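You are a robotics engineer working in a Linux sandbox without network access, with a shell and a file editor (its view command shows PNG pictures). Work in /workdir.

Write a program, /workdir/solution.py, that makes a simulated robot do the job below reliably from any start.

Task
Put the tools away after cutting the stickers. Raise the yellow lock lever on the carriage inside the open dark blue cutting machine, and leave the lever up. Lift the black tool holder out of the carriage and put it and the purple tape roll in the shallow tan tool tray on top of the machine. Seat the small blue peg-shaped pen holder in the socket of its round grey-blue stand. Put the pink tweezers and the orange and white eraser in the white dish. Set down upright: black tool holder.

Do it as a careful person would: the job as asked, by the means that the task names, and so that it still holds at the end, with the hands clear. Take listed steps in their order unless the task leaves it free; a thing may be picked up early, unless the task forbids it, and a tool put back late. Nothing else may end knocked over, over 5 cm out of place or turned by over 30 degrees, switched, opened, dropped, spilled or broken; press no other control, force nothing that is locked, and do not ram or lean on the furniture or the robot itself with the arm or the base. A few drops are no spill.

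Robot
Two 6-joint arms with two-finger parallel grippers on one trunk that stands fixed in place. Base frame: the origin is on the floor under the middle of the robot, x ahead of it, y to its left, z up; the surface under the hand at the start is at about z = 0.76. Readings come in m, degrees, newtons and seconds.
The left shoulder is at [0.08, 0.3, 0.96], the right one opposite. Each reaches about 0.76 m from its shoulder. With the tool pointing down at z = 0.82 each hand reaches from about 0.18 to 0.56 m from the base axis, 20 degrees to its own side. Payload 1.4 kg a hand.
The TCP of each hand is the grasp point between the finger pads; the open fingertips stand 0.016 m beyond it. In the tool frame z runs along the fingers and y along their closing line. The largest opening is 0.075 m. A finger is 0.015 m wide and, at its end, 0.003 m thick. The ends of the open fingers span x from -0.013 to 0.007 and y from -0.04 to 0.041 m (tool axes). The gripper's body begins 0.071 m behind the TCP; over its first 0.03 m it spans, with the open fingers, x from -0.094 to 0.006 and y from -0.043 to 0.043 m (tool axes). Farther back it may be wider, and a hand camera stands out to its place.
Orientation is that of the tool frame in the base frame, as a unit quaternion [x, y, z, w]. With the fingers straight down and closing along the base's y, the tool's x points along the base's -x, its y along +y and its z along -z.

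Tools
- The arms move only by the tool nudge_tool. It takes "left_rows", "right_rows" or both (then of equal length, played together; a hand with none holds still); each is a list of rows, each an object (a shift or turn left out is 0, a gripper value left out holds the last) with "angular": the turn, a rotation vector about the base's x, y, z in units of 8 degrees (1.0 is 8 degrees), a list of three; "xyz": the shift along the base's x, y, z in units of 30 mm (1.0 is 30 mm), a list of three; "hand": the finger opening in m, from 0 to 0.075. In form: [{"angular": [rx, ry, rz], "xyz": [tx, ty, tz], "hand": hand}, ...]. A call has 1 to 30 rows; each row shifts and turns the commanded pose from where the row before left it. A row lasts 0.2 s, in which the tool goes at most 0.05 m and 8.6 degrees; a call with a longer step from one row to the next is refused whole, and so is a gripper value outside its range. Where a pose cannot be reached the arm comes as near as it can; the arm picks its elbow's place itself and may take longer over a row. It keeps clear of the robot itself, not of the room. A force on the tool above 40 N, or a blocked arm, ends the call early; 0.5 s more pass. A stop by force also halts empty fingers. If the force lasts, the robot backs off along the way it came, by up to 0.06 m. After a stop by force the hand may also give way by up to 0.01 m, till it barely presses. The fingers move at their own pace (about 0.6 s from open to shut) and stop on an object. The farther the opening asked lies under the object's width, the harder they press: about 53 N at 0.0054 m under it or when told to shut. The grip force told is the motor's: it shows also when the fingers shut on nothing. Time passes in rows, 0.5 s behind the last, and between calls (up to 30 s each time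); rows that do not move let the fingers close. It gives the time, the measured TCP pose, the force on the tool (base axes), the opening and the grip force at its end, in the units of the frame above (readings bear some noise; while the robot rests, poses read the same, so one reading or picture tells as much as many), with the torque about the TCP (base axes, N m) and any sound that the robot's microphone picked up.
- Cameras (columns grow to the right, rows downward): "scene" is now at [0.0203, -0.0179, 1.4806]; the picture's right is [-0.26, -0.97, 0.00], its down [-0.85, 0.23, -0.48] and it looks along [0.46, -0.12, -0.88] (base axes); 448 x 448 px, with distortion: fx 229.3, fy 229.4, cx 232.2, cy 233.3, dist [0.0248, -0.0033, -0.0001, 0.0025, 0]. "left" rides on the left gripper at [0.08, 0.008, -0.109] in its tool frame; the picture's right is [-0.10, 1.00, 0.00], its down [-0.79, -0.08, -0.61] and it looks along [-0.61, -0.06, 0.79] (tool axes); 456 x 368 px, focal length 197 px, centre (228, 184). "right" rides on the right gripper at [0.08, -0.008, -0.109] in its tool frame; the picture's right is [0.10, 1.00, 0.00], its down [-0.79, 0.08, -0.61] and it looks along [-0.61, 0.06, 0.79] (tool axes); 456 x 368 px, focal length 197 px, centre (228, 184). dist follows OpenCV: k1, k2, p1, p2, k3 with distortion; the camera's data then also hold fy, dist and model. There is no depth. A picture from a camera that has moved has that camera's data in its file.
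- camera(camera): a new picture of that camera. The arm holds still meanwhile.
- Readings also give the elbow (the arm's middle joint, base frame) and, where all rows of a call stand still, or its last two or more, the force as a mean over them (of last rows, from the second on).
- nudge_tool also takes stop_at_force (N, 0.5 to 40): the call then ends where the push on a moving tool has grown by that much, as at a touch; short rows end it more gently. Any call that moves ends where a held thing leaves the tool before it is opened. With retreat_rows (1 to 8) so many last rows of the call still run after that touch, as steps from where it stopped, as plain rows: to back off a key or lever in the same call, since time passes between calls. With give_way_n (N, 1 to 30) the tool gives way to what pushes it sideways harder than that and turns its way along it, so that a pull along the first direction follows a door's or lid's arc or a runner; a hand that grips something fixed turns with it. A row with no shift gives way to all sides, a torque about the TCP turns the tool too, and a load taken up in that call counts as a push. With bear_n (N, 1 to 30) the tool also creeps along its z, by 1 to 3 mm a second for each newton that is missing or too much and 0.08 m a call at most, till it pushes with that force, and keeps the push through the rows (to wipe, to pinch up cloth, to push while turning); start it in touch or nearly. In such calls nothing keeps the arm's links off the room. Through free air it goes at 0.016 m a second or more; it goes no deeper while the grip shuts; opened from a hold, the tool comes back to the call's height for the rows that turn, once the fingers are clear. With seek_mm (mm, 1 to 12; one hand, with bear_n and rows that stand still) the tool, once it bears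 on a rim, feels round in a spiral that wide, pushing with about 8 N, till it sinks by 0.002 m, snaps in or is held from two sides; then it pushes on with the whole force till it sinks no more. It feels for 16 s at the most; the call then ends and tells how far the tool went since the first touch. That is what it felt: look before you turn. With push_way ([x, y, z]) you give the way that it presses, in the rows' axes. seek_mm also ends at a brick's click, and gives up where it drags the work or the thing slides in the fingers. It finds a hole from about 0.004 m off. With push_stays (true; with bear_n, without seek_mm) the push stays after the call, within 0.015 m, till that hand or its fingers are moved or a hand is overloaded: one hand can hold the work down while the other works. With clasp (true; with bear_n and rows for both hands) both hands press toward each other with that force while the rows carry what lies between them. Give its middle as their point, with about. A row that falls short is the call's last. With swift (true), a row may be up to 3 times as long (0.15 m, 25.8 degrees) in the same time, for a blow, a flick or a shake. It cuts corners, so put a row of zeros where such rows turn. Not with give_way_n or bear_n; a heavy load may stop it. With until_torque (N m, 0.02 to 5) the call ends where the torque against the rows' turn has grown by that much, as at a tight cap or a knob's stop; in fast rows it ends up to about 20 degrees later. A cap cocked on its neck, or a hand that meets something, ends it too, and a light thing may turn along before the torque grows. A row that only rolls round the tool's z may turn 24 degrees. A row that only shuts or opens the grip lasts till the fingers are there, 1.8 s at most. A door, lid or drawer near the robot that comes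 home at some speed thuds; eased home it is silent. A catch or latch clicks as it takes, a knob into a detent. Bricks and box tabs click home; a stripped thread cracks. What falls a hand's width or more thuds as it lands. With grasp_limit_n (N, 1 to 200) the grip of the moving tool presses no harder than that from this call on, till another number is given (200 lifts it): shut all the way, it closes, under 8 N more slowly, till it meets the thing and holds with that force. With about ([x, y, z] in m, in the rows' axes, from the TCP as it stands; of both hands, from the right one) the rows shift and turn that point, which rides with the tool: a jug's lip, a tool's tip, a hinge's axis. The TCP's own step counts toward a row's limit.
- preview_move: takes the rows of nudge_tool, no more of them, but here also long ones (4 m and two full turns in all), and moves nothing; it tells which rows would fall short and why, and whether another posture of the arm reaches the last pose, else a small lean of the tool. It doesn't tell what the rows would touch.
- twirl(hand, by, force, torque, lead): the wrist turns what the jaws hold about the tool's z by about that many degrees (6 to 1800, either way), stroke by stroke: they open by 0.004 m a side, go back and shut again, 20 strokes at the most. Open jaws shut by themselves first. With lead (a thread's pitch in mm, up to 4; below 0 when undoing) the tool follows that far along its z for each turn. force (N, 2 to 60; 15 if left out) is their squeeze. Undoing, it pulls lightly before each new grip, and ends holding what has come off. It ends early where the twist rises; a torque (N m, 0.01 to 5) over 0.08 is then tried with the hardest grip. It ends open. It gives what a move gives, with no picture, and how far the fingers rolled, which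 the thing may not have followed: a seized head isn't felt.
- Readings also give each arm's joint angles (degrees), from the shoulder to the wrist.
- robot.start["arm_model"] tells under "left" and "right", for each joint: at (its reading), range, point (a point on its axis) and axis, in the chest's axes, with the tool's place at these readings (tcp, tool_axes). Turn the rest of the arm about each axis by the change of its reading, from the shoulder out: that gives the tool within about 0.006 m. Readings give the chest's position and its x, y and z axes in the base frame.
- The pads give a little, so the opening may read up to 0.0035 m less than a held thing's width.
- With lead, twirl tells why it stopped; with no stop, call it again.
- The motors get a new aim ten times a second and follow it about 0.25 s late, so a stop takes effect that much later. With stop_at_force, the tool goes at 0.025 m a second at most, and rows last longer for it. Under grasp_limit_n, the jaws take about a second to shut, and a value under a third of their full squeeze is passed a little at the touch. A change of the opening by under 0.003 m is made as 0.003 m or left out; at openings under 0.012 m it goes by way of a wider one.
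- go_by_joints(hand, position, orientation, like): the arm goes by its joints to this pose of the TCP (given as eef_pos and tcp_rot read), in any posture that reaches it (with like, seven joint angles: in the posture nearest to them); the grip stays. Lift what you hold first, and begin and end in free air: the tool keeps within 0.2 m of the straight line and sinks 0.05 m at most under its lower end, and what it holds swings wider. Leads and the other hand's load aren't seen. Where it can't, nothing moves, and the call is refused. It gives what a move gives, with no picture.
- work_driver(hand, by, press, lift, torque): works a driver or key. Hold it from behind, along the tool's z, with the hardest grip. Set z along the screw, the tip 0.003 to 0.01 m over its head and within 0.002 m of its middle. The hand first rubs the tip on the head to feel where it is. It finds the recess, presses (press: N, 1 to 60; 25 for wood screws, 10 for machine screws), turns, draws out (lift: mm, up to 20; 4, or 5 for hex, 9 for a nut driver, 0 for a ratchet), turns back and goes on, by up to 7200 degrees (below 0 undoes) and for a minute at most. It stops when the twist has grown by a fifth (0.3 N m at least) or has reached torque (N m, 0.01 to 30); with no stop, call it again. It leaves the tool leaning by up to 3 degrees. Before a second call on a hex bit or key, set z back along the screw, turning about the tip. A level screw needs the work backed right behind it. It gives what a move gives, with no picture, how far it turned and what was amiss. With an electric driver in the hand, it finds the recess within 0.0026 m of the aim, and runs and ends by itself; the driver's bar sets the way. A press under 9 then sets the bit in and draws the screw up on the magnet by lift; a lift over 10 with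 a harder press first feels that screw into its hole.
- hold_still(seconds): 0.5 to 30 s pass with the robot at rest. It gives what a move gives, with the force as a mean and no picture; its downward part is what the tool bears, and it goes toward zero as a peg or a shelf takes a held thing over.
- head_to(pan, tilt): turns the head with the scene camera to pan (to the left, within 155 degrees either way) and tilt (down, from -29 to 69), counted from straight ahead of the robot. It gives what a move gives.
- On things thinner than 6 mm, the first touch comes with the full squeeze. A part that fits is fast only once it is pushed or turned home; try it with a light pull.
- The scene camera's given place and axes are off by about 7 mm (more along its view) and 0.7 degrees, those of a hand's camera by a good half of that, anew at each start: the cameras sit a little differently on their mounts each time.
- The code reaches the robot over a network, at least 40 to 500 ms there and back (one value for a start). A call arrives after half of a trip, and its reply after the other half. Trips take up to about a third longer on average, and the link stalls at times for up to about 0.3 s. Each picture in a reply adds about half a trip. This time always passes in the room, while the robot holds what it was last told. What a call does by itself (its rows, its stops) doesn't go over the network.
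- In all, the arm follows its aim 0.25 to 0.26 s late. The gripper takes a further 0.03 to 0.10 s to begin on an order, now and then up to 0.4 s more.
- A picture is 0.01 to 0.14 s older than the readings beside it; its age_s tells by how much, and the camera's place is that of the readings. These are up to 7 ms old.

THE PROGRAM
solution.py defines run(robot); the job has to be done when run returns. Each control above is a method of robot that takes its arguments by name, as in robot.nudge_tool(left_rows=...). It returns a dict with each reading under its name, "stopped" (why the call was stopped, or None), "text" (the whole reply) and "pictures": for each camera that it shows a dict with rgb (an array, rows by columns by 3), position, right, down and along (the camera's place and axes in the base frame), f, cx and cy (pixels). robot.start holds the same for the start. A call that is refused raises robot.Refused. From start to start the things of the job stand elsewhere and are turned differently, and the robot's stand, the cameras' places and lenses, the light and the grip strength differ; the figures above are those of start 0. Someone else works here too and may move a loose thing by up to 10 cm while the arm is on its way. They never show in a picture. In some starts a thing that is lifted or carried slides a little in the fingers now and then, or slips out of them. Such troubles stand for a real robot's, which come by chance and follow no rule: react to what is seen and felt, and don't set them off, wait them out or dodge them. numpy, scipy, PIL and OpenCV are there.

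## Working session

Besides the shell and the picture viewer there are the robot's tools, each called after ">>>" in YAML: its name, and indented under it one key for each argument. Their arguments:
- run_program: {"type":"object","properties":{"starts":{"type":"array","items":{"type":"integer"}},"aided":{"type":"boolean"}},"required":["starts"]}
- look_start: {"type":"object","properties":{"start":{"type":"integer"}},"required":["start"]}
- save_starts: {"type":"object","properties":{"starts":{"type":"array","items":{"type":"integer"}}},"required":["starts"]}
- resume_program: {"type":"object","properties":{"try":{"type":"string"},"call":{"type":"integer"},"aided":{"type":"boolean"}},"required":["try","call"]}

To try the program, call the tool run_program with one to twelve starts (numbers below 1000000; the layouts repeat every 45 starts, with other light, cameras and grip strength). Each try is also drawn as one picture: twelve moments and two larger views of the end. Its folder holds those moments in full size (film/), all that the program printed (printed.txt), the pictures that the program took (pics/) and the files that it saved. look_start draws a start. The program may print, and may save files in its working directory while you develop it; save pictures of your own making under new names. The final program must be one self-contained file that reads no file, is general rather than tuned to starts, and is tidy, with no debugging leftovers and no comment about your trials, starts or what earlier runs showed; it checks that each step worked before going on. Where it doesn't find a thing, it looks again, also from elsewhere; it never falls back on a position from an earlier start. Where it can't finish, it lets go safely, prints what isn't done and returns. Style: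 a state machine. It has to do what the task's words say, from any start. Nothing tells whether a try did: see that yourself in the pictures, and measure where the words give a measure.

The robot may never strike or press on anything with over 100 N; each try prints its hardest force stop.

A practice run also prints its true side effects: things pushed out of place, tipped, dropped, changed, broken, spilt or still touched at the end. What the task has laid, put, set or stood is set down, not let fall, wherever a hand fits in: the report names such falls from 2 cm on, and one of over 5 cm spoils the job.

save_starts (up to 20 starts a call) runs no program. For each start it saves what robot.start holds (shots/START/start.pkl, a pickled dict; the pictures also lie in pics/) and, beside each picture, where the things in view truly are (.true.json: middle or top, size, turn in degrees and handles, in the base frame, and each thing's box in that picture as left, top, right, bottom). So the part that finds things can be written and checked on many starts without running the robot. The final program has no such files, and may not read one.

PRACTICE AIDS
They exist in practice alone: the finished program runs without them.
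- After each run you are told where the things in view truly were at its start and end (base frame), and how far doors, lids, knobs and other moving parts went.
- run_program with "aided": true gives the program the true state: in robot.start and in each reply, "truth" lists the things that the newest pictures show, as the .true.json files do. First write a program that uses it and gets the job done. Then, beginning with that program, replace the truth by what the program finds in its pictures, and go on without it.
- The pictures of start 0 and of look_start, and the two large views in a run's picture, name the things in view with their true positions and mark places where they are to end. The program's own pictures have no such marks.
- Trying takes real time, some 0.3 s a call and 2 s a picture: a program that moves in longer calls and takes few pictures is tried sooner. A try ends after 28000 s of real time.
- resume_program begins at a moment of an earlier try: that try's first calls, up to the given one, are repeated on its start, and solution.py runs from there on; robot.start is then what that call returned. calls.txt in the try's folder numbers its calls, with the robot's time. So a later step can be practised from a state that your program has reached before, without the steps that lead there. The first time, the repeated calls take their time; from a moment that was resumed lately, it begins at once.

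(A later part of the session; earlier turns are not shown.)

View /workdir/view/b.png

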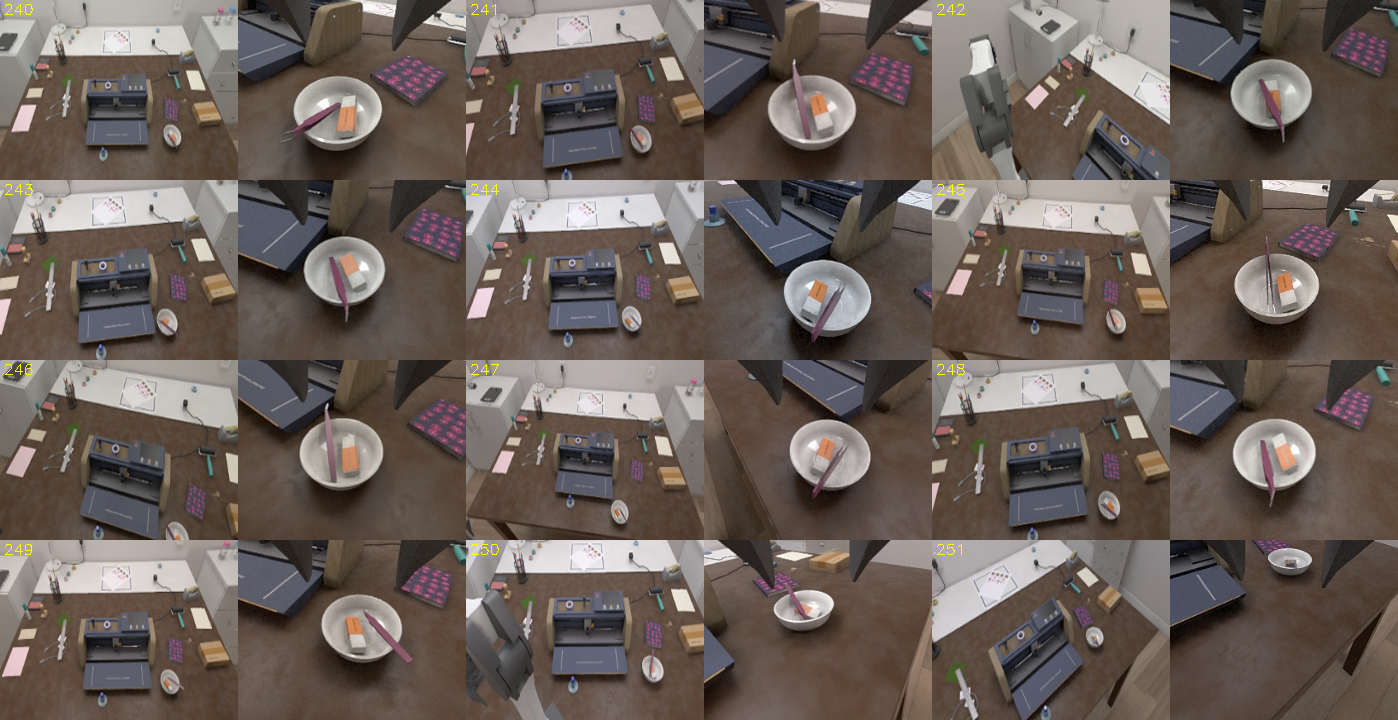

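```bash
cd /workdir && cat src/p6_planning.py
```

```text
# ---------------------------------------------------------------- obstacles
# An obstacle is an upright prism: x, y, heading, half length, half width, ring, radius, top.
# It fills all within its radius of a rectangle or, if it is hollow, of a ring round that.

def block(xs, ys, top, place=np.eye(4)):
    middle = apply(place, [np.mean(xs) * MM, np.mean(ys) * MM, 0])
    return (*middle[:2], heading_of(place), (np.ptp(xs) / 2 - 4) * MM, (np.ptp(ys) / 2 - 4) * MM,
            0, 4 * MM, top * MM)


FURNITURE = [
    block((-390, 2000), (-2000, 2000), 760),                                      # table
    block((-203, -50), (-229, 229), 795.5), block((-60, 140), (-230, 230), 792),  # cover, bed
    block((15, 140), (-230, 230), 886), block((15, 39), (-230, 230), 894),        # tray, its rim
    block((109, 140), (-230, 230), 894), block((15, 140), (206, 267), 895),
    block((15, 140), (-267, -6), 895), block((22, 125), (-225, -28), 927),        # control panel
    block((-70, 0), (230, 267), 845), block((-45, 140), (230, 267), 895),         # side panels
    block((-70, 0), (-267, -230), 845), block((-45, 140), (-267, -230), 895),
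    (*SLEEVE[:2], 0, 0, 0, 0, 13 * MM, 0.8335),
]
# The robot's base plate and the arms' feet, in the robot's frame.
ROBOT_STAND = [((-70, 166), (-405, 405), 875), ((0, 130), (240, 360), 1010), ((0, 130), (-360, -240), 1010)]
DISH_SHAPE = np.array([(0, 5), (22, 5), (33, 8), (47, 20), (56, 39), (60, 41)]) * MM


def prisms(sighting):
    """A thing as obstacles."""
    if sighting.kind is DISH:
        return [(*sighting.middle[:2], 0, 0, 0, ring * MM, radius * MM, sighting.pose[2, 3] + top * MM)
                for ring, radius, top in ((0, 40, 6), (48, 8, 15), (53, 5, 27), (57.5, 3, 41))]
    level, rows = frame(yawed(heading_of(sighting.pose))), []
    for part in sighting.kind.parts:
        points = apply(inverse(level) @ sighting.pose, part)
        middle, half = (points.min(0) + points.max(0)) / 2, np.ptp(points, axis=0) / 2
        radius = half[:2].min()
        rows.append((*apply(level, middle)[:2], heading_of(level), *(half[:2] - radius), 0, radius,
                     middle[2] + half[2]))
    return rows


def gaps(poses, spheres, obstacles):
    """For each pose, the distance of each of the spheres that ride on it to the nearest obstacle."""
    x, y, heading, half_length, half_width, ring, radius, top = np.transpose(obstacles)
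    points = apply(poses[..., None, :, :], spheres[:, :3])[..., None]
    x, y, above = points[..., 0, :] - x, points[..., 1, :] - y, points[..., 2, :] - top
    cos, sin = np.cos(heading * DEG), np.sin(heading * DEG)
    beside = abs(np.hypot(np.maximum(abs(x * cos + y * sin) - half_length, 0),
                          np.maximum(abs(y * cos - x * sin) - half_width, 0)) - ring) - radius
    distance = np.hypot(np.maximum(beside, 0), np.maximum(above, 0)) + np.minimum(np.maximum(beside, above), 0)
    return distance.min(-1) - spheres[:, 3]


def hand_spheres(arm, opening):
    """Spheres (x, y, z, radius in the tool frame) that cover the hand, its camera and the wrist."""
    fingers = (((-5, 5), 1.5, 14, 2), ((-14, 4), 2, 4, 3), ((-21, 4), 3, -6, 3), ((-35, 2), 7, -25, 6),
               ((-48, 0), 11, -45, 9), ((-62, -30, -2), 13, -63, 11))
    rows = [(x, side * (opening / MM / 2 + y), z, radius)
            for xs, y, z, radius in fingers for x in xs for side in (-1, 1)]
    rows += [(x, y, -85, 15) for x in (-80, -44, -8) for y in (-32, 0, 32)]
    rows += [(-44, 0, -120, 33), (-44, 0, -165, 33), (-44, 0, -215, 45), (15, 0, -120, 10), (48, 0, -120, 10),
             (82, 8 * arm.sign, -112, 18)]
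    return np.array(rows) * MM


# ---------------------------------------------------------------- planning

PAD_GIVE = 3.7 * MM


class Grip:
    """A way to hold a thing, with lengths in mm and angles in degrees.

    The fingers go round it at the opening and shut on its width, with their tips that far above
    its foot and the pad's point over one of the spots along its x. They come from one of the
    sides; a skew from that side is one that a round thing doesn't mind or a light one turns by.
    In a loose grip the thing may swivel, and it is the pad's point that is so far above its foot.
    """

    def __init__(self, width, opening, tips, force, pad=(-1, 0, 9), spots=(0,), sides=(0,),
                 skews=range(0, 360, 10), rolls=(0,), leans=range(-40, 69, 3), cost=0, loose=False):
        self.width, self.opening, self.force, self.loose = width * MM, opening * MM, force, loose
        spot, side, skew, lean, roll = np.array(list(product(spots, sides, skews, leans, rolls))).T
        rotation = turn(np.outer(roll, [DEG, 0, 0])) @ aim(0, lean)
        origin = -rotation @ pad * MM
        lowest = np.array([pad]) * MM if loose else cuboid((-7, 7), (-width / 2 - 2, width / 2 + 2), [16])
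        origin[:, 2] = tips * MM - (rotation[:, 2] @ lowest.T).min(1)
        place = np.outer(spot, [MM, 0, 0])
        self.tools = frame(yawed(side + skew), place) @ frame(rotation, origin)
        self.holds = inverse(frame(yawed(side), place) @ frame(rotation, origin))
        self.costs = cost + (roll / 10) ** 2 + ((spot - spots[0]) / 20) ** 2
        self.plain = np.nonzero((self.costs == cost) & (skew == 0) & np.isin(lean, leans[::3]))[0]

    def fits(self, opening):
        """Whether shut fingers with this opening have the thing between them, be it by its thinner side."""
        return 0.4 * self.width - PAD_GIVE < opening < self.width + 4 * MM


ROLLS = (-24, -12, 0, 12, 24)
PEG_GRIPS, TOPPLED_GRIPS = ([Grip(17.4, opening, tips, 200, leans=range(-40, 78, 3), cost=cost)
                             for opening, cost in ((40, 0), (29, 2))] for tips in (36, 38))
SLEEVE_GRIPS = [Grip(17.4, 30, tips, 200, (-1, 0, 10), leans=range(50, 69, 2), cost=cost)
                for tips, cost in ((34.5, 0), (37, 1.5))]
COLLAR_GRIPS = [Grip(27, opening, 31, 20, (-1, 0, 10), leans=range(-175, 180, 5), cost=cost, loose=True)
                for opening, cost in ((46, 0), (37, 2))]
GRIPS = {
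    HOLDER: PEG_GRIPS,
    PEN: PEG_GRIPS,
    TAPE: [Grip(45.5, 66, 1.5, 20), Grip(45.5, 58, 1.5, 20, cost=3)],
    TWEEZERS: [Grip(10.5, opening, 0.5, 200, (3, 0, 13), (5, 25, -15, -30, -45), (0, 180), (0,), cost=cost)
               for opening, cost in ((27, 0), (19, 1.5))]
    + [Grip(10.5, 20, 0.5, 200, (3, 0, 13), (20, 5), (0, 180), (0,), (-16, -8, 8, 16), cost=4),
       Grip(10.5, 36, 0.5, 200, (3, 0, 13), (5,), (0, 180), (-35, -20, 20, 35), (-8, 0, 8), cost=6)],
    ERASER: [Grip(22.5, 42, 1.5, 20, (-1, 0, 9), (-4, -16, 14), (0, 180), (0,), ROLLS),
             Grip(61, 75, 1.5, 20, (-1, 0, 9), (1,), (90, 270), (0,), (0,), cost=3),
             Grip(22.5, 50, 1.5, 20, (-1, 0, 9), (-4,), (0, 180), (-25, 25), ROLLS, cost=5)],
}
DRAG_SPOTS = {TWEEZERS: (0, -20, 20, -45, 40), ERASER: (0, -20, 20)}


class Load:
    """A thing in the hand: its grip, and its pose in the tool frame."""

    def __init__(self, kind, grip, pose):
        self.kind, self.grip, self.pose = kind, grip, pose

    def spheres(self):
        points = apply(self.pose, self.kind.points[::1 + len(self.kind.points) // 40])
        return np.c_[points, np.full(len(points), 2 * MM)]


def spread(centres, tilts=((0, 0),), shifts=((0, 0),)):
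    """Poses round the centres at every heading, tilted about and shifted (mm) along their x and y; and their tilts."""
    rows = np.array([(*centre, *shift, 0, *tilt, 0, heading) for centre, shift, tilt, heading
                     in product(centres, shifts, tilts, range(0, 360, 10))])
    poses = frame(yawed(rows[:, 9]), rows[:, :3]) @ frame(turn(rows[:, 6:9] * DEG), rows[:, 3:6] * MM)
    return poses, np.linalg.norm(rows[:, 6:9], axis=1)


def lowered(poses, points, surface):
    """The poses moved down or up until one of the points touches the surface, a function of places."""
    points = apply(poses[:, None], points)
    return moved(poses, np.outer((surface(points) - points[..., 2]).max(1), UP))


def dish_goals(kind, things):
    dish = things[DISH]

    def bowl(points):
        return dish.pose[2, 3] + np.interp(apart(points, dish.middle), *DISH_SHAPE.T, right=0)

    if kind is TWEEZERS:
        poses = spread([dish.middle], product([0], (-34, -24, -17, -10, 10, 17, 24, 34)),
                       product((-22, 22), (-11, 11)))[0]
    else:
        tilts = [*product((-22, -11, 11, 22), [0]), *product([0], (-44, -33, -22, -11, 0, 11, 22, 33, 44))]
        poses = spread([dish.middle], tilts, [*product([0], (-26, -15, 0, 15, 26)), (-15, 0), (15, 0)])[0]
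    poses = lowered(poses, np.linspace(kind.points, kind.points * [0, 1, 1], 12).reshape(-1, 3), bowl)
    falls = np.repeat([0, 7 * MM, 14 * MM], len(poses))
    poses = moved(np.tile(poses, (3, 1, 1)), np.outer(falls, UP))
    costs = (poses[:, 2, 3] - poses[:, 2, 3].min() + falls) / 0.006
    if kind is ERASER and TWEEZERS in things:
        ends = apply((inverse(things[TWEEZERS].pose) @ poses)[:, None], [(-0.03, 0, 0), (0.03, 0, 0)])[..., 1]
        costs += np.maximum(0.025 - abs(ends).min(1) * (ends.prod(1) > 0), 0) / 0.006
    return poses, costs


def goals(kind, things):
    """The poses in which a thing may be let go where it belongs, and a cost for each."""
    if kind is PEN:
        return spread([things[STAND].pose[:3, 3] + 4 * MM * UP])
    if kind is HOLDER:
        spots = [(x, y, TRAY_FLOOR) for x in (0.07, 0.06, 0.053) for y in (0.03, 0.17)]
        poses, tilts = spread(spots, ((0, 0), (0, -2)))
        return poses, ((0.07 - poses[:, 0, 3]) / 0.01) ** 2 + 2 * tilts
    if kind is TAPE:
        spots = product((0.073, 0.066), (0.045, 0.07, 0.1, 0.13, 0.155), [TRAY_FLOOR])
        poses, tilts = spread(spots, product([0], range(-40, 1, 8)))
        nearest = apply(poses[:, None], kind.points)[..., 0].min(1)
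        costs = (tilts / 12) ** 2 + (np.maximum(0.05 - nearest, 0) / 0.003) ** 2 + ((poses[:, 1, 3] - 0.1) / 0.06) ** 2
        if HOLDER in things:
            costs += 50 * (apart(poses[:, :3, 3], things[HOLDER].middle) < 0.074)
        return lowered(poses, kind.points, lambda points: TRAY_FLOOR), costs
    return dish_goals(kind, things)


def spare_poses(kind, things, lying):
    """Poses at free places, for putting a thing down on its way; a peg may have to lie, one on its head by degrees."""
    spots = [(x, y, TABLE) for x in (-0.31, -0.27 - 0.01 * (kind is TWEEZERS)) for y in np.arange(-0.36, 0.37, 0.06)]
    spots += [(x, y, TABLE) for x in (-0.21, -0.14) for y in (-0.4, -0.33, 0.33, 0.4)]
    spots += [(-0.14, y, COVER_TOP) for y in np.arange(-0.15, 0.16, 0.06) if kind is not PEN]
    others = [thing for thing in things.values() if thing.kind is not kind]
    spots = [spot for spot in spots
             if all(apart(other.middle, spot) > other.kind.radius + kind.radius + 0.03 for other in others)]
    poses = spread(spots)[0][::2]
    if lying:
        tilt, height, _ = kind.rests[2 if things[kind].pose[2, 2] < -0.9 else 1]
        poses = poses[:, None] @ frame(turn([0, tilt * DEG, 0]), [-0.025, 0, height * MM]) @ frame(yawed([0, 180]))
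    return poses.reshape(-1, 4, 4)


def raised(arm, poses, height):
    """The poses lifted; far ones are drawn in a little toward the shoulder so as to stay within reach."""
    inward = (arm.shoulder - poses[..., :3, 3]) * [1, 1, 0]
    slant = np.clip(2 * np.linalg.norm(inward, axis=-1, keepdims=True) - 0.8, 0, 0.2)
    return moved(poses, height * (UP + slant * unit(inward)))


def poised(arm, pose):
    """The pose from which the open fingers come down round a thing, within the plane between them."""
    way, across = raised(arm, pose, 0.022)[:3, 3] - pose[:3, 3], pose[:3, 1]
    return moved(pose, way - across * (way @ across))


def withdrawn(poses, length):
    """The poses moved up and back along the fingers."""
    return moved(poses, length * unit(UP - poses[..., :3, 2]))


def rate(arm, poses, opening, obstacles):
    """What speaks against each tool pose: obstacles, a strained arm, a poor view. Inf rules it out."""
    costs = np.full(len(poses), np.inf)
    within = np.linalg.norm(apply(poses, WRIST) - arm.shoulder, axis=1) < 0.625
    spheres = hand_spheres(arm, opening)
    scale = np.clip(spheres[:, 3], 2 * MM, 6 * MM)
    near = np.nonzero(within & (poses[:, 2, 2] < 0))[0]
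    room = gaps(poses[near], spheres, obstacles) / scale
    near, room = near[room.min(1) > -0.3], room[room.min(1) > -0.3]
    if len(near):
        poses, hovering = poses[near], raised(arm, poses[near], 0.04)
        angles, reached = arm.solve(poses, arm.facing(poses))
        above, reached_above = arm.solve(hovering, angles)
        marks = apply(inverse(hovering @ arm.mount)[:, None], np.r_[MACHINE.start, MACHINE.end])
        in_view = (abs(marks[..., :2]) < 0.95 * marks[..., 2:]).all(-1).sum(1)
        lean = np.arccos(np.minimum(-poses[:, 2, 2], 1)) / DEG
        allowed = np.minimum(gaps(arm.as_read(angles)[0], spheres, [block(*ROBOT_STAND[0])]),
                             gaps(withdrawn(poses, 0.05), spheres, obstacles)).min(1) > 0
        cost = (np.exp(-room) @ scale / (2 * MM) + np.maximum(arm.strain(angles), arm.strain(above))
                + 2 * np.exp(-in_view / 8) + ((lean - 25) / 30) ** 2)
        costs[near] = np.where(reached & reached_above & allowed, cost, np.inf)
    return costs


def viewpoints(arm, point, obstacles):
    """Tool poses from which the hand's camera sees the point from well above, and a cost for each."""
    heading, lean, back = np.array(list(product(range(0, 360, 15), range(10, 71, 12), (0.06, 0.12, 0.19, 0.27)))).T
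    height = max(point[2] + 0.12, 0.93 if arm.oriented else 1.0)
    poses = frame(aim(heading, lean), [*point[:2], height] - yawed(heading)[:, :, 0] * back[:, None])
    down = unit(apply(inverse(poses @ arm.mount), point))[:, 1]
    room = gaps(poses, hand_spheres(arm, 0.075), obstacles).min(1)
    sight = frame(origin=np.linspace(point, (poses @ arm.mount)[:, :3, 3], 10)[1:7])
    hidden = (gaps(sight, np.zeros((1, 4)), obstacles) < 0).sum((0, 2))
    return poses, (rate(arm, poses, 0.075, obstacles) + 10 * back + (np.maximum(down - 0.1, -0.1) / 0.4) ** 2
                   + 10 * (abs(down) > 0.55) + 20 * np.maximum(1 - room / 0.03, 0) + 3 * hidden)


def alike(poses, pose):
    """Which of the poses are turned nearly like this one."""
    return np.linalg.norm(twist_between(poses, pose)[:, :3], axis=1) < 25 * DEG


def plan_poke(arms, way, rolls, obstacles):
    """The arm and the tool's axes that suit best for moving the shut fingertips along a way."""
    heading, lean, roll = np.array(list(product(range(-45, -14, 5), range(49, 77, 3), rolls))).T
    rotations = aim(heading, lean) @ yawed(roll)
    starts, ends = (frame(rotations, point - rotations @ [0, 0, 0.016]) for point in (way[0], way[-1]))
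    awkward = (abs(heading + 20) + abs(lean - 55) + abs(roll) / 2) / 10
    costs = [rate(arm, starts, 0, obstacles) + rate(arm, ends, 0, FURNITURE[:3]) + awkward for arm in arms]
    if np.min(costs) == np.inf:
        raise Setback("neither arm reaches the lock lever")
    side, number = np.unravel_index(np.argmin(costs), np.shape(costs))
    return arms[side], rotations[number]


def plan_drag(arms, sighting, obstacles):
    """The arm, its tool pose with the shut fingertips on a flat thing, and the shift that gives it most room."""
    shifts = 0.05 * yawed(np.arange(0, 360, 15))[:, :, 0]
    way = moved(sighting.pose, np.multiply.outer(np.linspace(0, 1, 5), shifts))
    body = np.linspace(sighting.kind.points, sighting.kind.points * [0, 1, 1], 4).reshape(-1, 3)
    room = gaps(way, np.c_[body, np.zeros(len(body))], [row for row in obstacles if row[-1] > TABLE + MM]).min(-1)
    free = (room >= np.minimum(room[0] - MM, 5 * MM)).all(0) & (way[-1, :, 0, 3] > TABLE_EDGE + 0.04)
    shift = shifts[np.argmax(room[-1] + free)]
    spot, heading, lean = np.array(list(product(DRAG_SPOTS[sighting.kind], range(0, 360, 15), range(-45, 50, 10)))).T
    tops = apply(sighting.pose, np.outer(spot, [MM, 0, 0]) + body[:, 2].max() * UP)
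    corners = np.outer(np.sign(lean), [7 * MM, 0, 0]) + [0, 0, 0.016]
    poses = frame(aim(heading, lean), tops) @ frame(origin=-corners)
    costs = [rate(arm, poses, 0, obstacles) + rate(arm, moved(poses, shift), 0, obstacles) + abs(spot) / 15
             for arm in arms]
    if np.min(costs) == np.inf or not free.any():
        raise Setback(f"there is no way to get at the {sighting.kind.name}")
    side, number = np.unravel_index(np.argmin(costs), np.shape(costs))
    return arms[side], poses[number], shift


def plan_release(arm, load, targets, obstacles):
    """The cost and the tool pose of the best way to set the load down at one of the targets."""
    order = np.argsort(targets[1])
    least, best = np.inf, None
    for batch in np.array_split(order, 1 + len(order) // 500):
        if targets[1][batch[0]] + 1 < least:
            poses = targets[0][batch] @ inverse(load.pose)
            costs = targets[1][batch] + rate(arm, poses, load.grip.width + 8 * MM, obstacles)
            if costs.min() < least:
                least, best = costs.min(), poses[costs.argmin()]
    return least, best


class Plan:
    """Which arm takes a thing, with which tool pose in the thing's frame, and the load that it then has."""

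    def __init__(self, arm, tool, load, cost):
        self.arm, self.tool, self.load, self.cost = arm, tool, load, cost


def plan_grasp(arms, sighting, grips, targets, obstacles, target_obstacles, failures):
    """The best plan for taking a thing so that it can be set down at one of the targets, or None.

    It shuns tool poses like those that have failed, and fingertips beyond the table's edge.
    """
    options = []
    for arm, grip in product(arms, grips):
        poses = sighting.pose @ grip.tools
        tips = apply(poses[:, None], cuboid([0], np.array([-0.5, 0.5]) * grip.opening / MM, [16]))
        overhang = ((tips[..., 0] < TABLE_EDGE + 5 * MM) & (tips[..., 2] < TABLE + 0.01)).any(1)
        costs = (grip.costs + rate(arm, poses, grip.opening, obstacles) + 6 * overhang
                 + sum(3 * alike(poses, failure) for failure in failures))
        options += [Plan(arm, grip.tools[i], Load(sighting.kind, grip, grip.holds[i]), costs[i])
                    for i in np.nonzero(costs < np.inf)[0]]
    least, best, tried = np.inf, None, set()
    for plan in sorted(options, key=lambda option: option.cost):
        key = (plan.arm, plan.load.grip, *np.round(plan.load.pose[:3, 2], 2))
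        if key not in tried and plan.cost + 1 < least:
            tried.add(key)
            plan.cost += plan_release(plan.arm, plan.load, targets, target_obstacles)[0]
            if plan.cost < least:
                least, best = plan.cost, plan
    return best


def onward_costs(arms, kind, poses, targets, obstacles, target_obstacles):
    """For each pose of a thing, the cost of taking it from there to one of the targets in a plain grip."""
    costs, grip = np.full(len(poses), np.inf), GRIPS[kind][0]
    for arm, number in product(arms, grip.plain):
        release = plan_release(arm, Load(kind, grip, grip.holds[number]), targets, target_obstacles)[0]
        worth = costs > release + 1
        if worth.any():
            total = release + rate(arm, poses[worth] @ grip.tools[number], grip.opening, obstacles)
            costs[worth] = np.minimum(costs[worth], total)
    return costs


def plan_route(arm, angles, spheres, obstacles):
    """Postures that take the hand to these joint angles, no higher than it needs to keep clear."""
    ends = np.array([arm.angles, angles])
    poses = arm.as_true(ends)[0]
    best, route = -np.inf, None
    for height in (0, 0.86, 0.9, 0.94, 0.98, 1.02, 1.06, 1.1):
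        lifted = moved(poses, np.outer(np.maximum(height - poses[:, 2, 3], 0), UP))
        corners = np.array([ends[0], *(arm.solve(pose, end, elbow=min(end[2], 40 * DEG))[0]
                                       for pose, end in zip(lifted, ends)), ends[1]])
        room = gaps(arm.as_true(np.linspace(corners[:-1], corners[1:], 24, axis=1))[0], spheres, obstacles).min(-1)
        margin = min(room[1].min() - 0.025, room[0].min() - min(room[0, 0], 0.025) + 3 * MM,
                     room[2].min() - min(room[2, -1], 0.025) + 3 * MM)
        if margin > best:
            best, route = margin, corners[1:]
        if margin >= 0:
            break
    if best < -0.02:
        raise Setback(f"the {arm.side} arm has no clear way there")
    return route
```

```bash
cd /workdir && cat src/p5_things.py
```

```text
# ---------------------------------------------------------------- the loose things

class Colour:
    """A range of hue (degrees from red toward blue), of saturation and of light.

    A faint colour is one that the machine has too, so it only counts beside the machine.
    """

    def __init__(self, hue=(-180, 180), saturation=(0, 9), light=(15, 999), faint=False):
        self.ranges, self.faint = np.array([hue, saturation, light], float), faint

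    def mask(self, picture):
        light, red, blue = tints(cv2.GaussianBlur(picture.layers, (0, 0), 0.8))
        values = np.dstack([np.arctan2(blue, red) / DEG, np.hypot(red, blue), light])
        mask = ((values >= self.ranges[:, 0]) & (values <= self.ranges[:, 1])).all(2) & ~picture.blind
        return mask & ~picture.covered(MACHINE_PARTS, picture.pose, 1) if self.faint else mask


class Kind:
    """How a thing looks and can rest. Its frame has z up and the origin under its middle.

    Its parts have one of the colours; its trim, if any, is a second colour with parts of its own.
    The contrasts are those of the parts, and maybe of the trim, to what lies behind. A rest is a
    tilt about y (degrees), the origin's height (mm) and whether the heading shows. Least is the
    fit that a sighting needs where the thing isn't known to be.
    """

    def __init__(self, name, colours, parts, contrasts, trim=None, rests=((0, 0, False),), least=0.65):
        self.name, self.colours, self.contrasts, self.trim = name, colours, contrasts, trim
        self.rests, self.least, self.identity = rests, least, self
        self.coloured = np.concatenate(parts)
        self.parts = parts + (trim[1] if trim else [])
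        self.points = np.concatenate(self.parts)
        self.middle = (self.points.min(0) + self.points.max(0)) / 2
        self.radius = np.linalg.norm(self.points - self.middle, axis=1).max()

    def outline(self, pose):
        return Outline([apply(pose, part) for part in self.parts[:len(self.contrasts)]], self.contrasts)

    def match(self, pose, picture, camera, doubt):
        """The pose refined until the thing's outline lies on the picture's, and the share of it found."""
        match = search(self.outline(pose), picture, camera, doubt, apply(pose, self.middle))
        return camera @ inverse(match.camera) @ pose, match.score * (match.count >= 14)


class OnEdge(Kind):
    """How a flat thing looks that has fallen on its long edge."""

    def __init__(self, flat):
        roll = frame(turn([90 * DEG, 0, 0]), [0, flat.middle[2], -flat.points[:, 1].min()])
        *parts, trim = (apply(roll, part) for part in flat.parts)
        super().__init__(flat.name, flat.colours, parts, flat.contrasts, (flat.trim[0], [trim]), flat.rests)
        self.identity = flat


PEG_HEAD = [lathe((13.5, 29.5), (13.5, 32)), lathe((8.7, 32), (8.7, 48.7), (7.6, 50))]


class PegKind(Kind):
    """A coloured head with a collar on a grey barrel. It stands on either end, or lies on its collar and one end."""

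    def __init__(self, name, colours, barrel, nib, contrasts=(), least=0.65):
        tilt = np.arctan2(29.5, 13.5 - nib)
        super().__init__(name, colours, PEG_HEAD, contrasts,
                         (Colour(saturation=(0, 0.11), light=(30, 999)), [lathe(*barrel, (nib, 0))]),
                         ((0, 0, False), (tilt / DEG, nib * np.sin(tilt), True), (104, 20.8, True), (180, 50, False)),
                         least)

    def head_area(self, picture, camera):
        head = picture.covered(PEG_HEAD, camera)
        return head & ~picture.covered(self.trim[1], camera) if camera[2, 3] < 0.03 else head


class BluePeg(PegKind):
    """Its rests are much alike in outline, so they are told apart by the blue area."""

    def outline(self, pose):
        parts = PEG_HEAD if is_upright(pose) else self.parts  # Upright, the barrel is in the collar's shadow.
        return Outline([apply(pose, part) for part in parts], self.contrasts)

    def match(self, pose, picture, camera, doubt):
        pose, share = super().match(pose, picture, camera, doubt)
        near = picture.covered(self.parts, inverse(pose) @ camera, 5) & ~picture.blind
        blue = near & (tints(cv2.GaussianBlur(picture.layers, (0, 0), 0.6))[2] > 0.25)
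        head = near & self.head_area(picture, inverse(pose) @ camera)
        overlap = (head & blue).sum() / max((head | blue).sum(), 1)
        return pose, (share > 0.7) * (0.4 + 0.6 * overlap + 0.03 * is_upright(pose))


class BlackPeg(PegKind):
    """Its edges are too weak to follow, so it is matched by its dull area; toppled, also by its darker end."""

    def match(self, pose, picture, camera, doubt):
        light, red, blue = tints(cv2.GaussianBlur(picture.layers, (0, 0), 0.8))
        dull = np.clip(1.5 - np.hypot(red, blue) / 0.14, 0, 1)
        own = light[picture.covered(self.parts, inverse(pose) @ camera)]
        shade = (light + 5) / (np.percentile(own, 25) + 5 if len(own) else 1)
        if pose[2, 3] > COVER_TOP + 0.03:
            dull *= np.clip((130 - light) / 40, 0, 1) if is_upright(pose) else np.clip(5 - shade, 0, 1)
        else:
            dull *= np.clip(4 * shade - 1.6, 0, 1)

        def fit(trial):
            view = inverse(trial) @ camera
            body, halo = (picture.covered(self.parts, view, margin) & ~picture.blind for margin in (0, 3))
            if body.sum() < 20 or picture.shows(picture.pixels(self.points, view)).mean() < 0.6:
                return 0
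            agreement = 0.8 if is_upright(trial) else (self.head_area(picture, view) == (shade < 1.45))[body].mean()
            return dull[body].mean() - dull[halo & ~body].mean() + 0.6 * (agreement - 0.8)

        axes = np.zeros((3, 6))
        axes[:, 2:5] = np.linalg.cholesky(doubt[2:5, 2:5]).T
        for size in (1, 1, 0.5, 0.5, 0.25, 0.12):
            steps = np.array(list(product((0, -size, size), repeat=3))) @ axes
            pose = max(twisted(pose, steps[:27 if axes[0, 2] > DEG else 9], apply(pose, self.middle)), key=fit)
        return pose, 0.3 + fit(pose)


HOLDER = BlackPeg("black tool holder", [Colour(saturation=(0, 0.12), light=(5, most)) for most in (30, 44, 62, 85)],
                  ((7.8, 29.5), (7.8, 6.5)), 6.3)
PEN = BluePeg("pen holder",
              [Colour((85, 112), (0.3, 9)), Colour((65, 104), (0.13, 9), faint=True),
               Colour((60, 125), (0.1, 9), faint=True)],
              ((8.5, 29.5), (8.5, 13.5), (6, 9)), 4.5, [(0, 0, 0.35), (0, 0, 0.35), (0.35, -0.1, 0.1)], 0.55)
TAPE = Kind("tape roll", [Colour((55, 90), (0.12, 0.5), (30, 999))], [lathe((23.2, 0), (23.2, 15))], [(0, 0, 0.25)])
STAND = Kind("stand", [Colour((138, 180), (0.08, 0.35), (22, 999))],
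             [lathe((30, 0), (30, 3), (14, 10)), lathe((13.5, 10), (13.5, 30))], [(0, -0.15, 0.15)] * 2)
DISH = Kind("dish", [Colour(saturation=(0, 0.08), light=(least, 999)) for least in (85, 120, 160)],
            [lathe((60.6, 38), (59.6, 41))], [(0.6, 0, 0)],
            (Colour(saturation=(0, 0.2), light=(25, 999)), [lathe((30, 0), (50, 18), (60.6, 38))]))
TWEEZERS = Kind("tweezers", [Colour((3, 42), (0.16, 9), (30, 999))],
                [np.r_[cuboid([-63], (-4.3, 4.3), (0, 2)), cuboid([20], (-5.1, 5.1), (0, 5))],
                 np.r_[cuboid([20], (-3.5, 3.5), (0, 5)), cuboid([51], (-1.5, 1.5), (0, 6))]],
                [(0, 0.25, 0.22)] * 2,
                (Colour(saturation=(0, 0.15), light=(50, 999)), [cuboid((53, 63), (0, 4), (0, 6))]),
                ((0, 0, True),), 0.5)
ERASER = Kind("eraser", [Colour((-62, -20), (0.48, 9), (28, 999)), Colour((-48, -20), (0.36, 9), (75, 999))],
              [cuboid((-29, 8), (-11.1, 11.1), (0, 12))], [(0, 0.23, -0.16), (0.3, -0.05, 0)],
              (Colour(saturation=(0, 0.15), light=(60, 999)), [cuboid((-31, 31), (-10.3, 10.3), (0.8, 11.2))]),
              ((0, 0, True),), 0.5)
ON_EDGE = {kind: OnEdge(kind) for kind in (TWEEZERS, ERASER)}

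# Level surfaces from the highest down: height, then the ranges of x and y.
SURFACES = ((TRAY_FLOOR, (0.035, 0.112), (-0.01, 0.21)), (0.894, (0.013, 0.14), (-0.265, 0.265)),
            (COVER_TOP, (-0.203, -0.06), (-0.229, 0.229)), (0.792, (-0.06, 0.14), (-0.23, 0.23)),
            (TABLE, (TABLE_EDGE - 0.03, 0.15), (-0.65, 0.65)))


class Sighting:
    """A thing's pose in the machine's frame, the height that it rests on, and how well it fitted.

    The shape is its kind, or that kind on edge. An exact sighting is one whose outline
    has been found in a close picture.
    """

    def __init__(self, shape, pose, floor, score, exact=False):
        self.shape, self.pose, self.floor, self.score, self.exact = shape, pose, floor, score, exact
        self.kind, self.middle = shape.identity, apply(pose, shape.middle)
        self.upright = is_upright(pose)
        self.in_sleeve = floor == SLEEVE[2]

    def seen_low(self, picture):
        """Whether the picture is taken from too low down to tell the thing's distance better than it is known."""
        return picture.grazes(self.middle, (26 if self.upright else 38) if self.exact else 15)

    def refined(self, picture):
        """This sighting made exact by the picture; None if too little of the outline shows."""
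        if np.linalg.norm(self.middle - picture.pose[:3, 3]) > 0.38:
            return None
        resting = moved(self.pose, (self.floor - apply(self.pose, self.shape.points)[:, 2].min()) * UP)
        has_heading = self.shape.rests[0][2] or not self.upright
        shifts = (0.7 if self.upright else 0.1, 6, 2.4) if self.seen_low(picture) else (6, 6, 1 if picture.sure else 5)
        doubt = doubt_of((0, 0, 3 * has_heading), shifts)
        along = yawed(np.arctan2(*(self.middle - picture.pose[:3, 3])[1::-1]) / DEG)
        doubt[3:, 3:] = along @ doubt[3:, 3:] @ along.T
        pose, share = self.shape.match(resting, picture, picture.pose, doubt)
        return Sighting(self.shape, pose, self.floor, share, True) if share > 0.7 else None

    def differs(self, other, tolerance):
        turned = np.linalg.norm(twist_between(other.pose, self.pose)[:3])
        return apart(self.middle, other.middle) > tolerance or turned > 12 * DEG


def centroid(mask):
    return np.argwhere(mask).mean(0)[::-1]


def fit_blob(kind, picture, blob, trim, window, surfaces):
    """The resting pose in which the thing covers the blob best."""
    corner = np.array([window[1].start, window[0].start])
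    seen, open_view = centroid(blob) + corner, ~picture.blind[window]

    def attempt(rest, heading):
        rotation = yawed(heading) @ turn([0, rest[0] * DEG, 0])
        middle = rotation @ kind.coloured.mean(0) + UP * rest[1] * MM
        for floor, xs, ys in surfaces:
            x, y, height = picture.hits(seen, floor + middle[2])
            if xs[0] < x < xs[1] and ys[0] < y < ys[1]:
                break
        else:
            return Sighting(kind, frame(), TABLE, 0.0), heading
        pose = frame(rotation, [x - middle[0], y - middle[1], floor + rest[1] * MM])
        for _ in range(3):
            camera = inverse(pose) @ picture.pose
            drawn = picture.covered([kind.coloured], camera, window=window) & open_view
            if drawn.any():
                shift = picture.hits(seen, height) - picture.hits(centroid(drawn) + corner, height)
                pose = moved(pose, np.clip(shift, -0.03, 0.03))
        score = (drawn & blob).sum() / (drawn | blob).sum()
        if kind.trim:
            expected = picture.covered(kind.trim[1], camera, window=window) & open_view & ~drawn
            score *= 1 - 0.4 * (expected & ~trim).sum() / (expected.sum() + 0.2 * blob.sum())
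        score *= 0.5 + 0.5 * picture.shows(picture.pixels(kind.points, camera), 0).mean()
        return Sighting(kind, pose, floor, score), heading

    def best(rest, headings):
        return max((attempt(rest, heading) for heading in headings), key=lambda result: result[0].score)

    rough = []
    for rest in kind.rests:
        sighting, heading = best(rest, range(0, 360 if rest[2] else 1, 12))
        if rest[2] and sighting.score > 0.25:
            rough += [best(rest, heading + end + np.arange(-9, 9.1, 1.5))[0] for end in (0, 180)]
        else:
            rough.append(sighting)
    sighting = max(rough, key=lambda one: one.score + 0.05 * one.upright)
    exact = max(filter(None, (one.refined(picture) for one in rough if one.score > max(0.35, 0.6 * sighting.score))),
                key=lambda one: one.score, default=None)
    if exact:
        exact.score = (exact.score + sighting.score) / 2
    return exact or sighting


def sightings(kind, picture, surfaces=SURFACES):
    """All places where the picture seems to show the thing, the best first."""
    trim = (kind.trim[0] if kind.trim else Colour()).mask(picture)
    size = np.linalg.norm(np.ptp(kind.coloured, axis=0))
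    found = []
    for colour in kind.colours:
        if any(sighting.score > 0.75 for sighting in found):
            break
        mask = cv2.morphologyEx(colour.mask(picture).astype(np.uint8), cv2.MORPH_CLOSE, np.ones((3, 3)))
        for contour in cv2.findContours(mask, cv2.RETR_LIST, cv2.CHAIN_APPROX_SIMPLE)[0]:
            middle, radius = cv2.minEnclosingCircle(contour)
            depth = apply(inverse(picture.pose), picture.hits(np.array(middle), TABLE + 0.02))[2]
            share = 2 * (radius + 0.5) * min(depth, 1.2) / picture.focal[0] / size
            if radius < 1.2 or not 0.25 < share < 8 or cv2.contourArea(contour, True) > 0:
                continue
            (x, y), reach = np.round(middle).astype(int), int(3 * radius + 6)
            window = np.s_[max(y - reach, 0):y + reach, max(x - reach, 0):x + reach]
            blob = cv2.fillConvexPoly(np.zeros_like(mask), cv2.convexHull(contour), 1)[window] > 0
            blob &= ~picture.blind[window]
            if (mask[window] & blob).sum() > 0.4 * blob.sum():
                found.append(fit_blob(kind, picture, blob, trim[window], window, surfaces))
    distinct = []
    for sighting in sorted(found, key=lambda sighting: -sighting.score):
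        if sighting.score > 0.3 and all(np.linalg.norm(sighting.middle - s.middle) > 0.03 for s in distinct):
            distinct.append(sighting)
    return distinct


def level(height):
    """One endless level surface."""
    return ((height, (-9, 9), (-9, 9)),)


LEVER_COLOUR = Colour((-85, -52), (0.25, 9), (25, 999))
LEVER_PARTS = [cuboid((-13.7, -2), (-6.9, -2.1), (840, 848.7)), cuboid((-14.5, 0), (-8.3, -0.7), (835.7, 840.7))]
CARRIAGE = Outline([cuboid((17, 22), (-14, 33), (817.5, 865.5))], [(0.7, 0, 0)])


def lever_angle(picture, shift):
    """How far the lock lever stands open (degrees), given the carriage's shift along y; None if unseen."""
    parts = LEVER_PARTS + [cuboid((0, 13), (-8.3, -0.7), (835.7, 840.7))]
    camera = moved(picture.pose, [0, -shift, 0])
    near = picture.covered([cuboid((-16, 18), (-36, 2), (832, 852))], camera, 2)
    yellow = LEVER_COLOUR.mask(picture) & near
    fits = []
    for angle in range(0, LEVER_OPEN + 1, 5):
        swing = twisted(frame(), np.r_[UP * angle * DEG, 0, 0, 0], LEVER_PIVOT)
        drawn = picture.covered([apply(swing, part) for part in parts], camera) & ~picture.blind
        fits.append(((drawn & yellow).sum() / max((drawn | yellow).sum(), 1), angle))
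    return max(fits)[1] if max(fits)[0] > 0.3 else None


def lever_place(picture):
    """The middle of the biggest yellow patch along the carriage's rail; None if there is none."""
    rail = picture.covered([cuboid((-16, 18), (-190, 190), (832, 852))], picture.pose)
    count, labels = cv2.connectedComponents((LEVER_COLOUR.mask(picture) & rail).astype(np.uint8))
    patch = max((labels == label for label in range(1, count)), key=np.sum, default=None)
    return None if patch is None or patch.sum() < 12 else picture.hits(centroid(patch), 0.843)


def lever_stroke(first, last):
    """The fingertip's way round the pivot between two angles (degrees), at the height of the lever's tab."""
    angles = np.linspace(first, last, 9)
    radii = np.interp(angles, (-22, 0, 20), (25.3, 23.3, 22.8)) * MM
    return LEVER_PIVOT + 0.8447 * UP - yawed(angles)[:, :, 0] * radii[:, None]


def in_tray(place):
    return (abs(place[:2] - [0.074, 0.1]) < [0.025, 0.095]).all()


def stands_in_tray(picture, place):
    """Whether the holder shows about there in the tray, and upright rather than toppled."""
    rotations = np.eye(3), *yawed(np.arange(0, 360, 45)) @ turn([0, HOLDER.rests[1][0] * DEG, 0])
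    upright, *toppled = (HOLDER.match(frame(rotation, [*place[:2], TRAY_FLOOR]), picture, picture.pose,
                                      doubt_of(0, 4))[1] for rotation in rotations)
    trace("  holder fit %.2f %.2f" % (upright, max(toppled)))  # dev
    return upright > max(0.68, *toppled)


def seen_in_dish(kind, picture, dish):
    """Whether the thing's colour, even if paled by the white round it, shows inside the dish's rim."""
    inside = picture.covered([apply(dish.pose, lathe((55, 40)))], picture.pose)
    hue, saturation, light = kind.colours[0].ranges
    colour = Colour(hue + [-8, 8], saturation * [0.55, 1], light).mask(picture)
    resting = moved(dish.pose, 0.015 * UP)
    area = np.mean([picture.covered([apply(resting @ frame(yawed(heading)), kind.coloured)], picture.pose).sum()
                    for heading in (0, 45, 90, 135)])
    return (colour & inside).sum() > (0.07 if kind is TWEEZERS else 0.2) * area
```

```bash
cd /workdir && ls runs/053_start251/pics | grep png | tail -16 | tr '\n' ' '; ls runs/053_start251/film; python - <<'E'
import cv2,glob,numpy as np
fs=sorted(glob.glob('runs/053_start251/pics/*_right.png'))[-9:]
ims=[]
for f in fs:
    im=cv2.imread(f)[::-1,::-1].copy(); im=(255*(im/255.)**.8).astype('uint8')
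    im=cv2.resize(im[120:300,110:340],(456,357),interpolation=cv2.INTER_CUBIC); cv2.putText(im,f[-13:],(3,14),0,.45,(0,255,255)); ims.append(im)
cv2.imwrite('view/a.png',np.vstack([np.hstack(ims[i:i+3]) for i in range(0,9,3)]))
E
```

```text
189_right.png 191_right.png 194_right.png 206_right.png 223_right.png 225_right.png 227_right.png 231_scene.png 233_right.png 236_right.png 239_right.png 242_right.png 257_right.png 273_right.png 276_right.png 278_right.png 00_0s.png
01_26s.png
02_53s.png
03_77s.png
04_102s.png
05_131s.png
06_178s.png
07_224s.png
08_289s.png
09_345s.png
10_457s.png
11_555s.png
```

View /workdir/view/a.png

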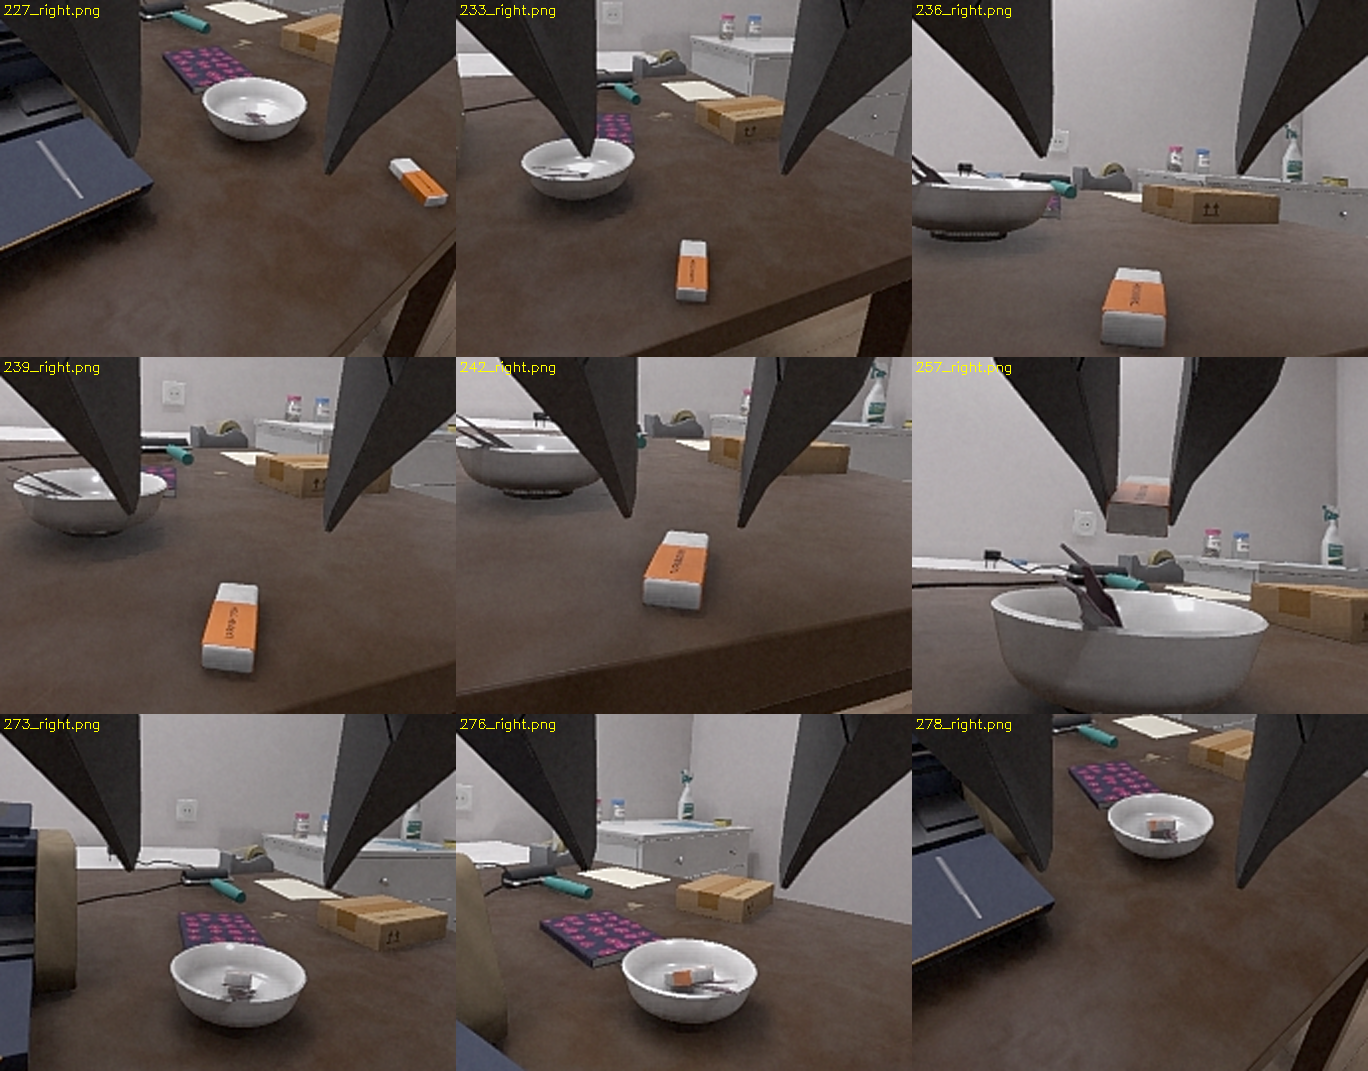

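```bash
cd /workdir && for d in runs/0[3-5]*; do if grep -q "left the tool\|have lost" $d/printed.txt 2>/dev/null; then echo "$d: $(grep -c 'left the tool\|have lost' $d/printed.txt) $(grep -v 'left the tool' $d/printed.txt | head -4 | cut -c1-60 | tr '\n' '|')"; fi; done | cut -c1-220; ls -d runs/* | sed 's/_.*//' | uniq -c | tail -22 | tr '\n' ' '
```

```text
runs/032_start25: 1 Setback: someone has moved the pen holder|Setback: the fingers did not get the pen holder|
runs/032_start34: 1 Setback: someone has moved the pen holder|Setback: the fingers did not get the pen holder|Setback: someone has moved the pen holder|Setback: someone has moved the pen holder|
runs/034_start47: 1 
runs/042_start184: 1 Setback: not all is in the tray|Setback: not all is in the tray|Setback: not all is in the tray|Setback: not all is in the tray|
runs/044_start208: 1 
runs/044_start210: 1 Setback: someone has moved the tweezers|Setback: someone has moved the tweezers|Setback: someone has moved the tweezers|Setback: someone has moved the tweezers|
runs/044_start215: 1 
runs/050_start40: 1 Setback: the left arm was stopped: dropped|Setback: the left arm was stopped: dropped|Setback: the right arm was stopped: dropped|Setback: the right arm was stopped: dropped|
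runs/050_start43: 1 Setback: the left arm was stopped: dropped|Setback: the left arm was stopped: dropped|Setback: the right arm was stopped: dropped|Setback: the right arm was stopped: dropped|
runs/053_start242: 1 
runs/053_start247: 1 
      4 runs/031       4 runs/032       3 runs/033      10 runs/034      12 runs/035       4 runs/036      12 runs/037       8 runs/038       1 runs/039      12 runs/040       1 runs/041       2 runs/042      12 runs/043      12 runs/044       2 runs/045       1 runs/047       1 runs/048       4 runs/049      12 runs/050      12 runs/051      12 runs/052      12 runs/053 
```

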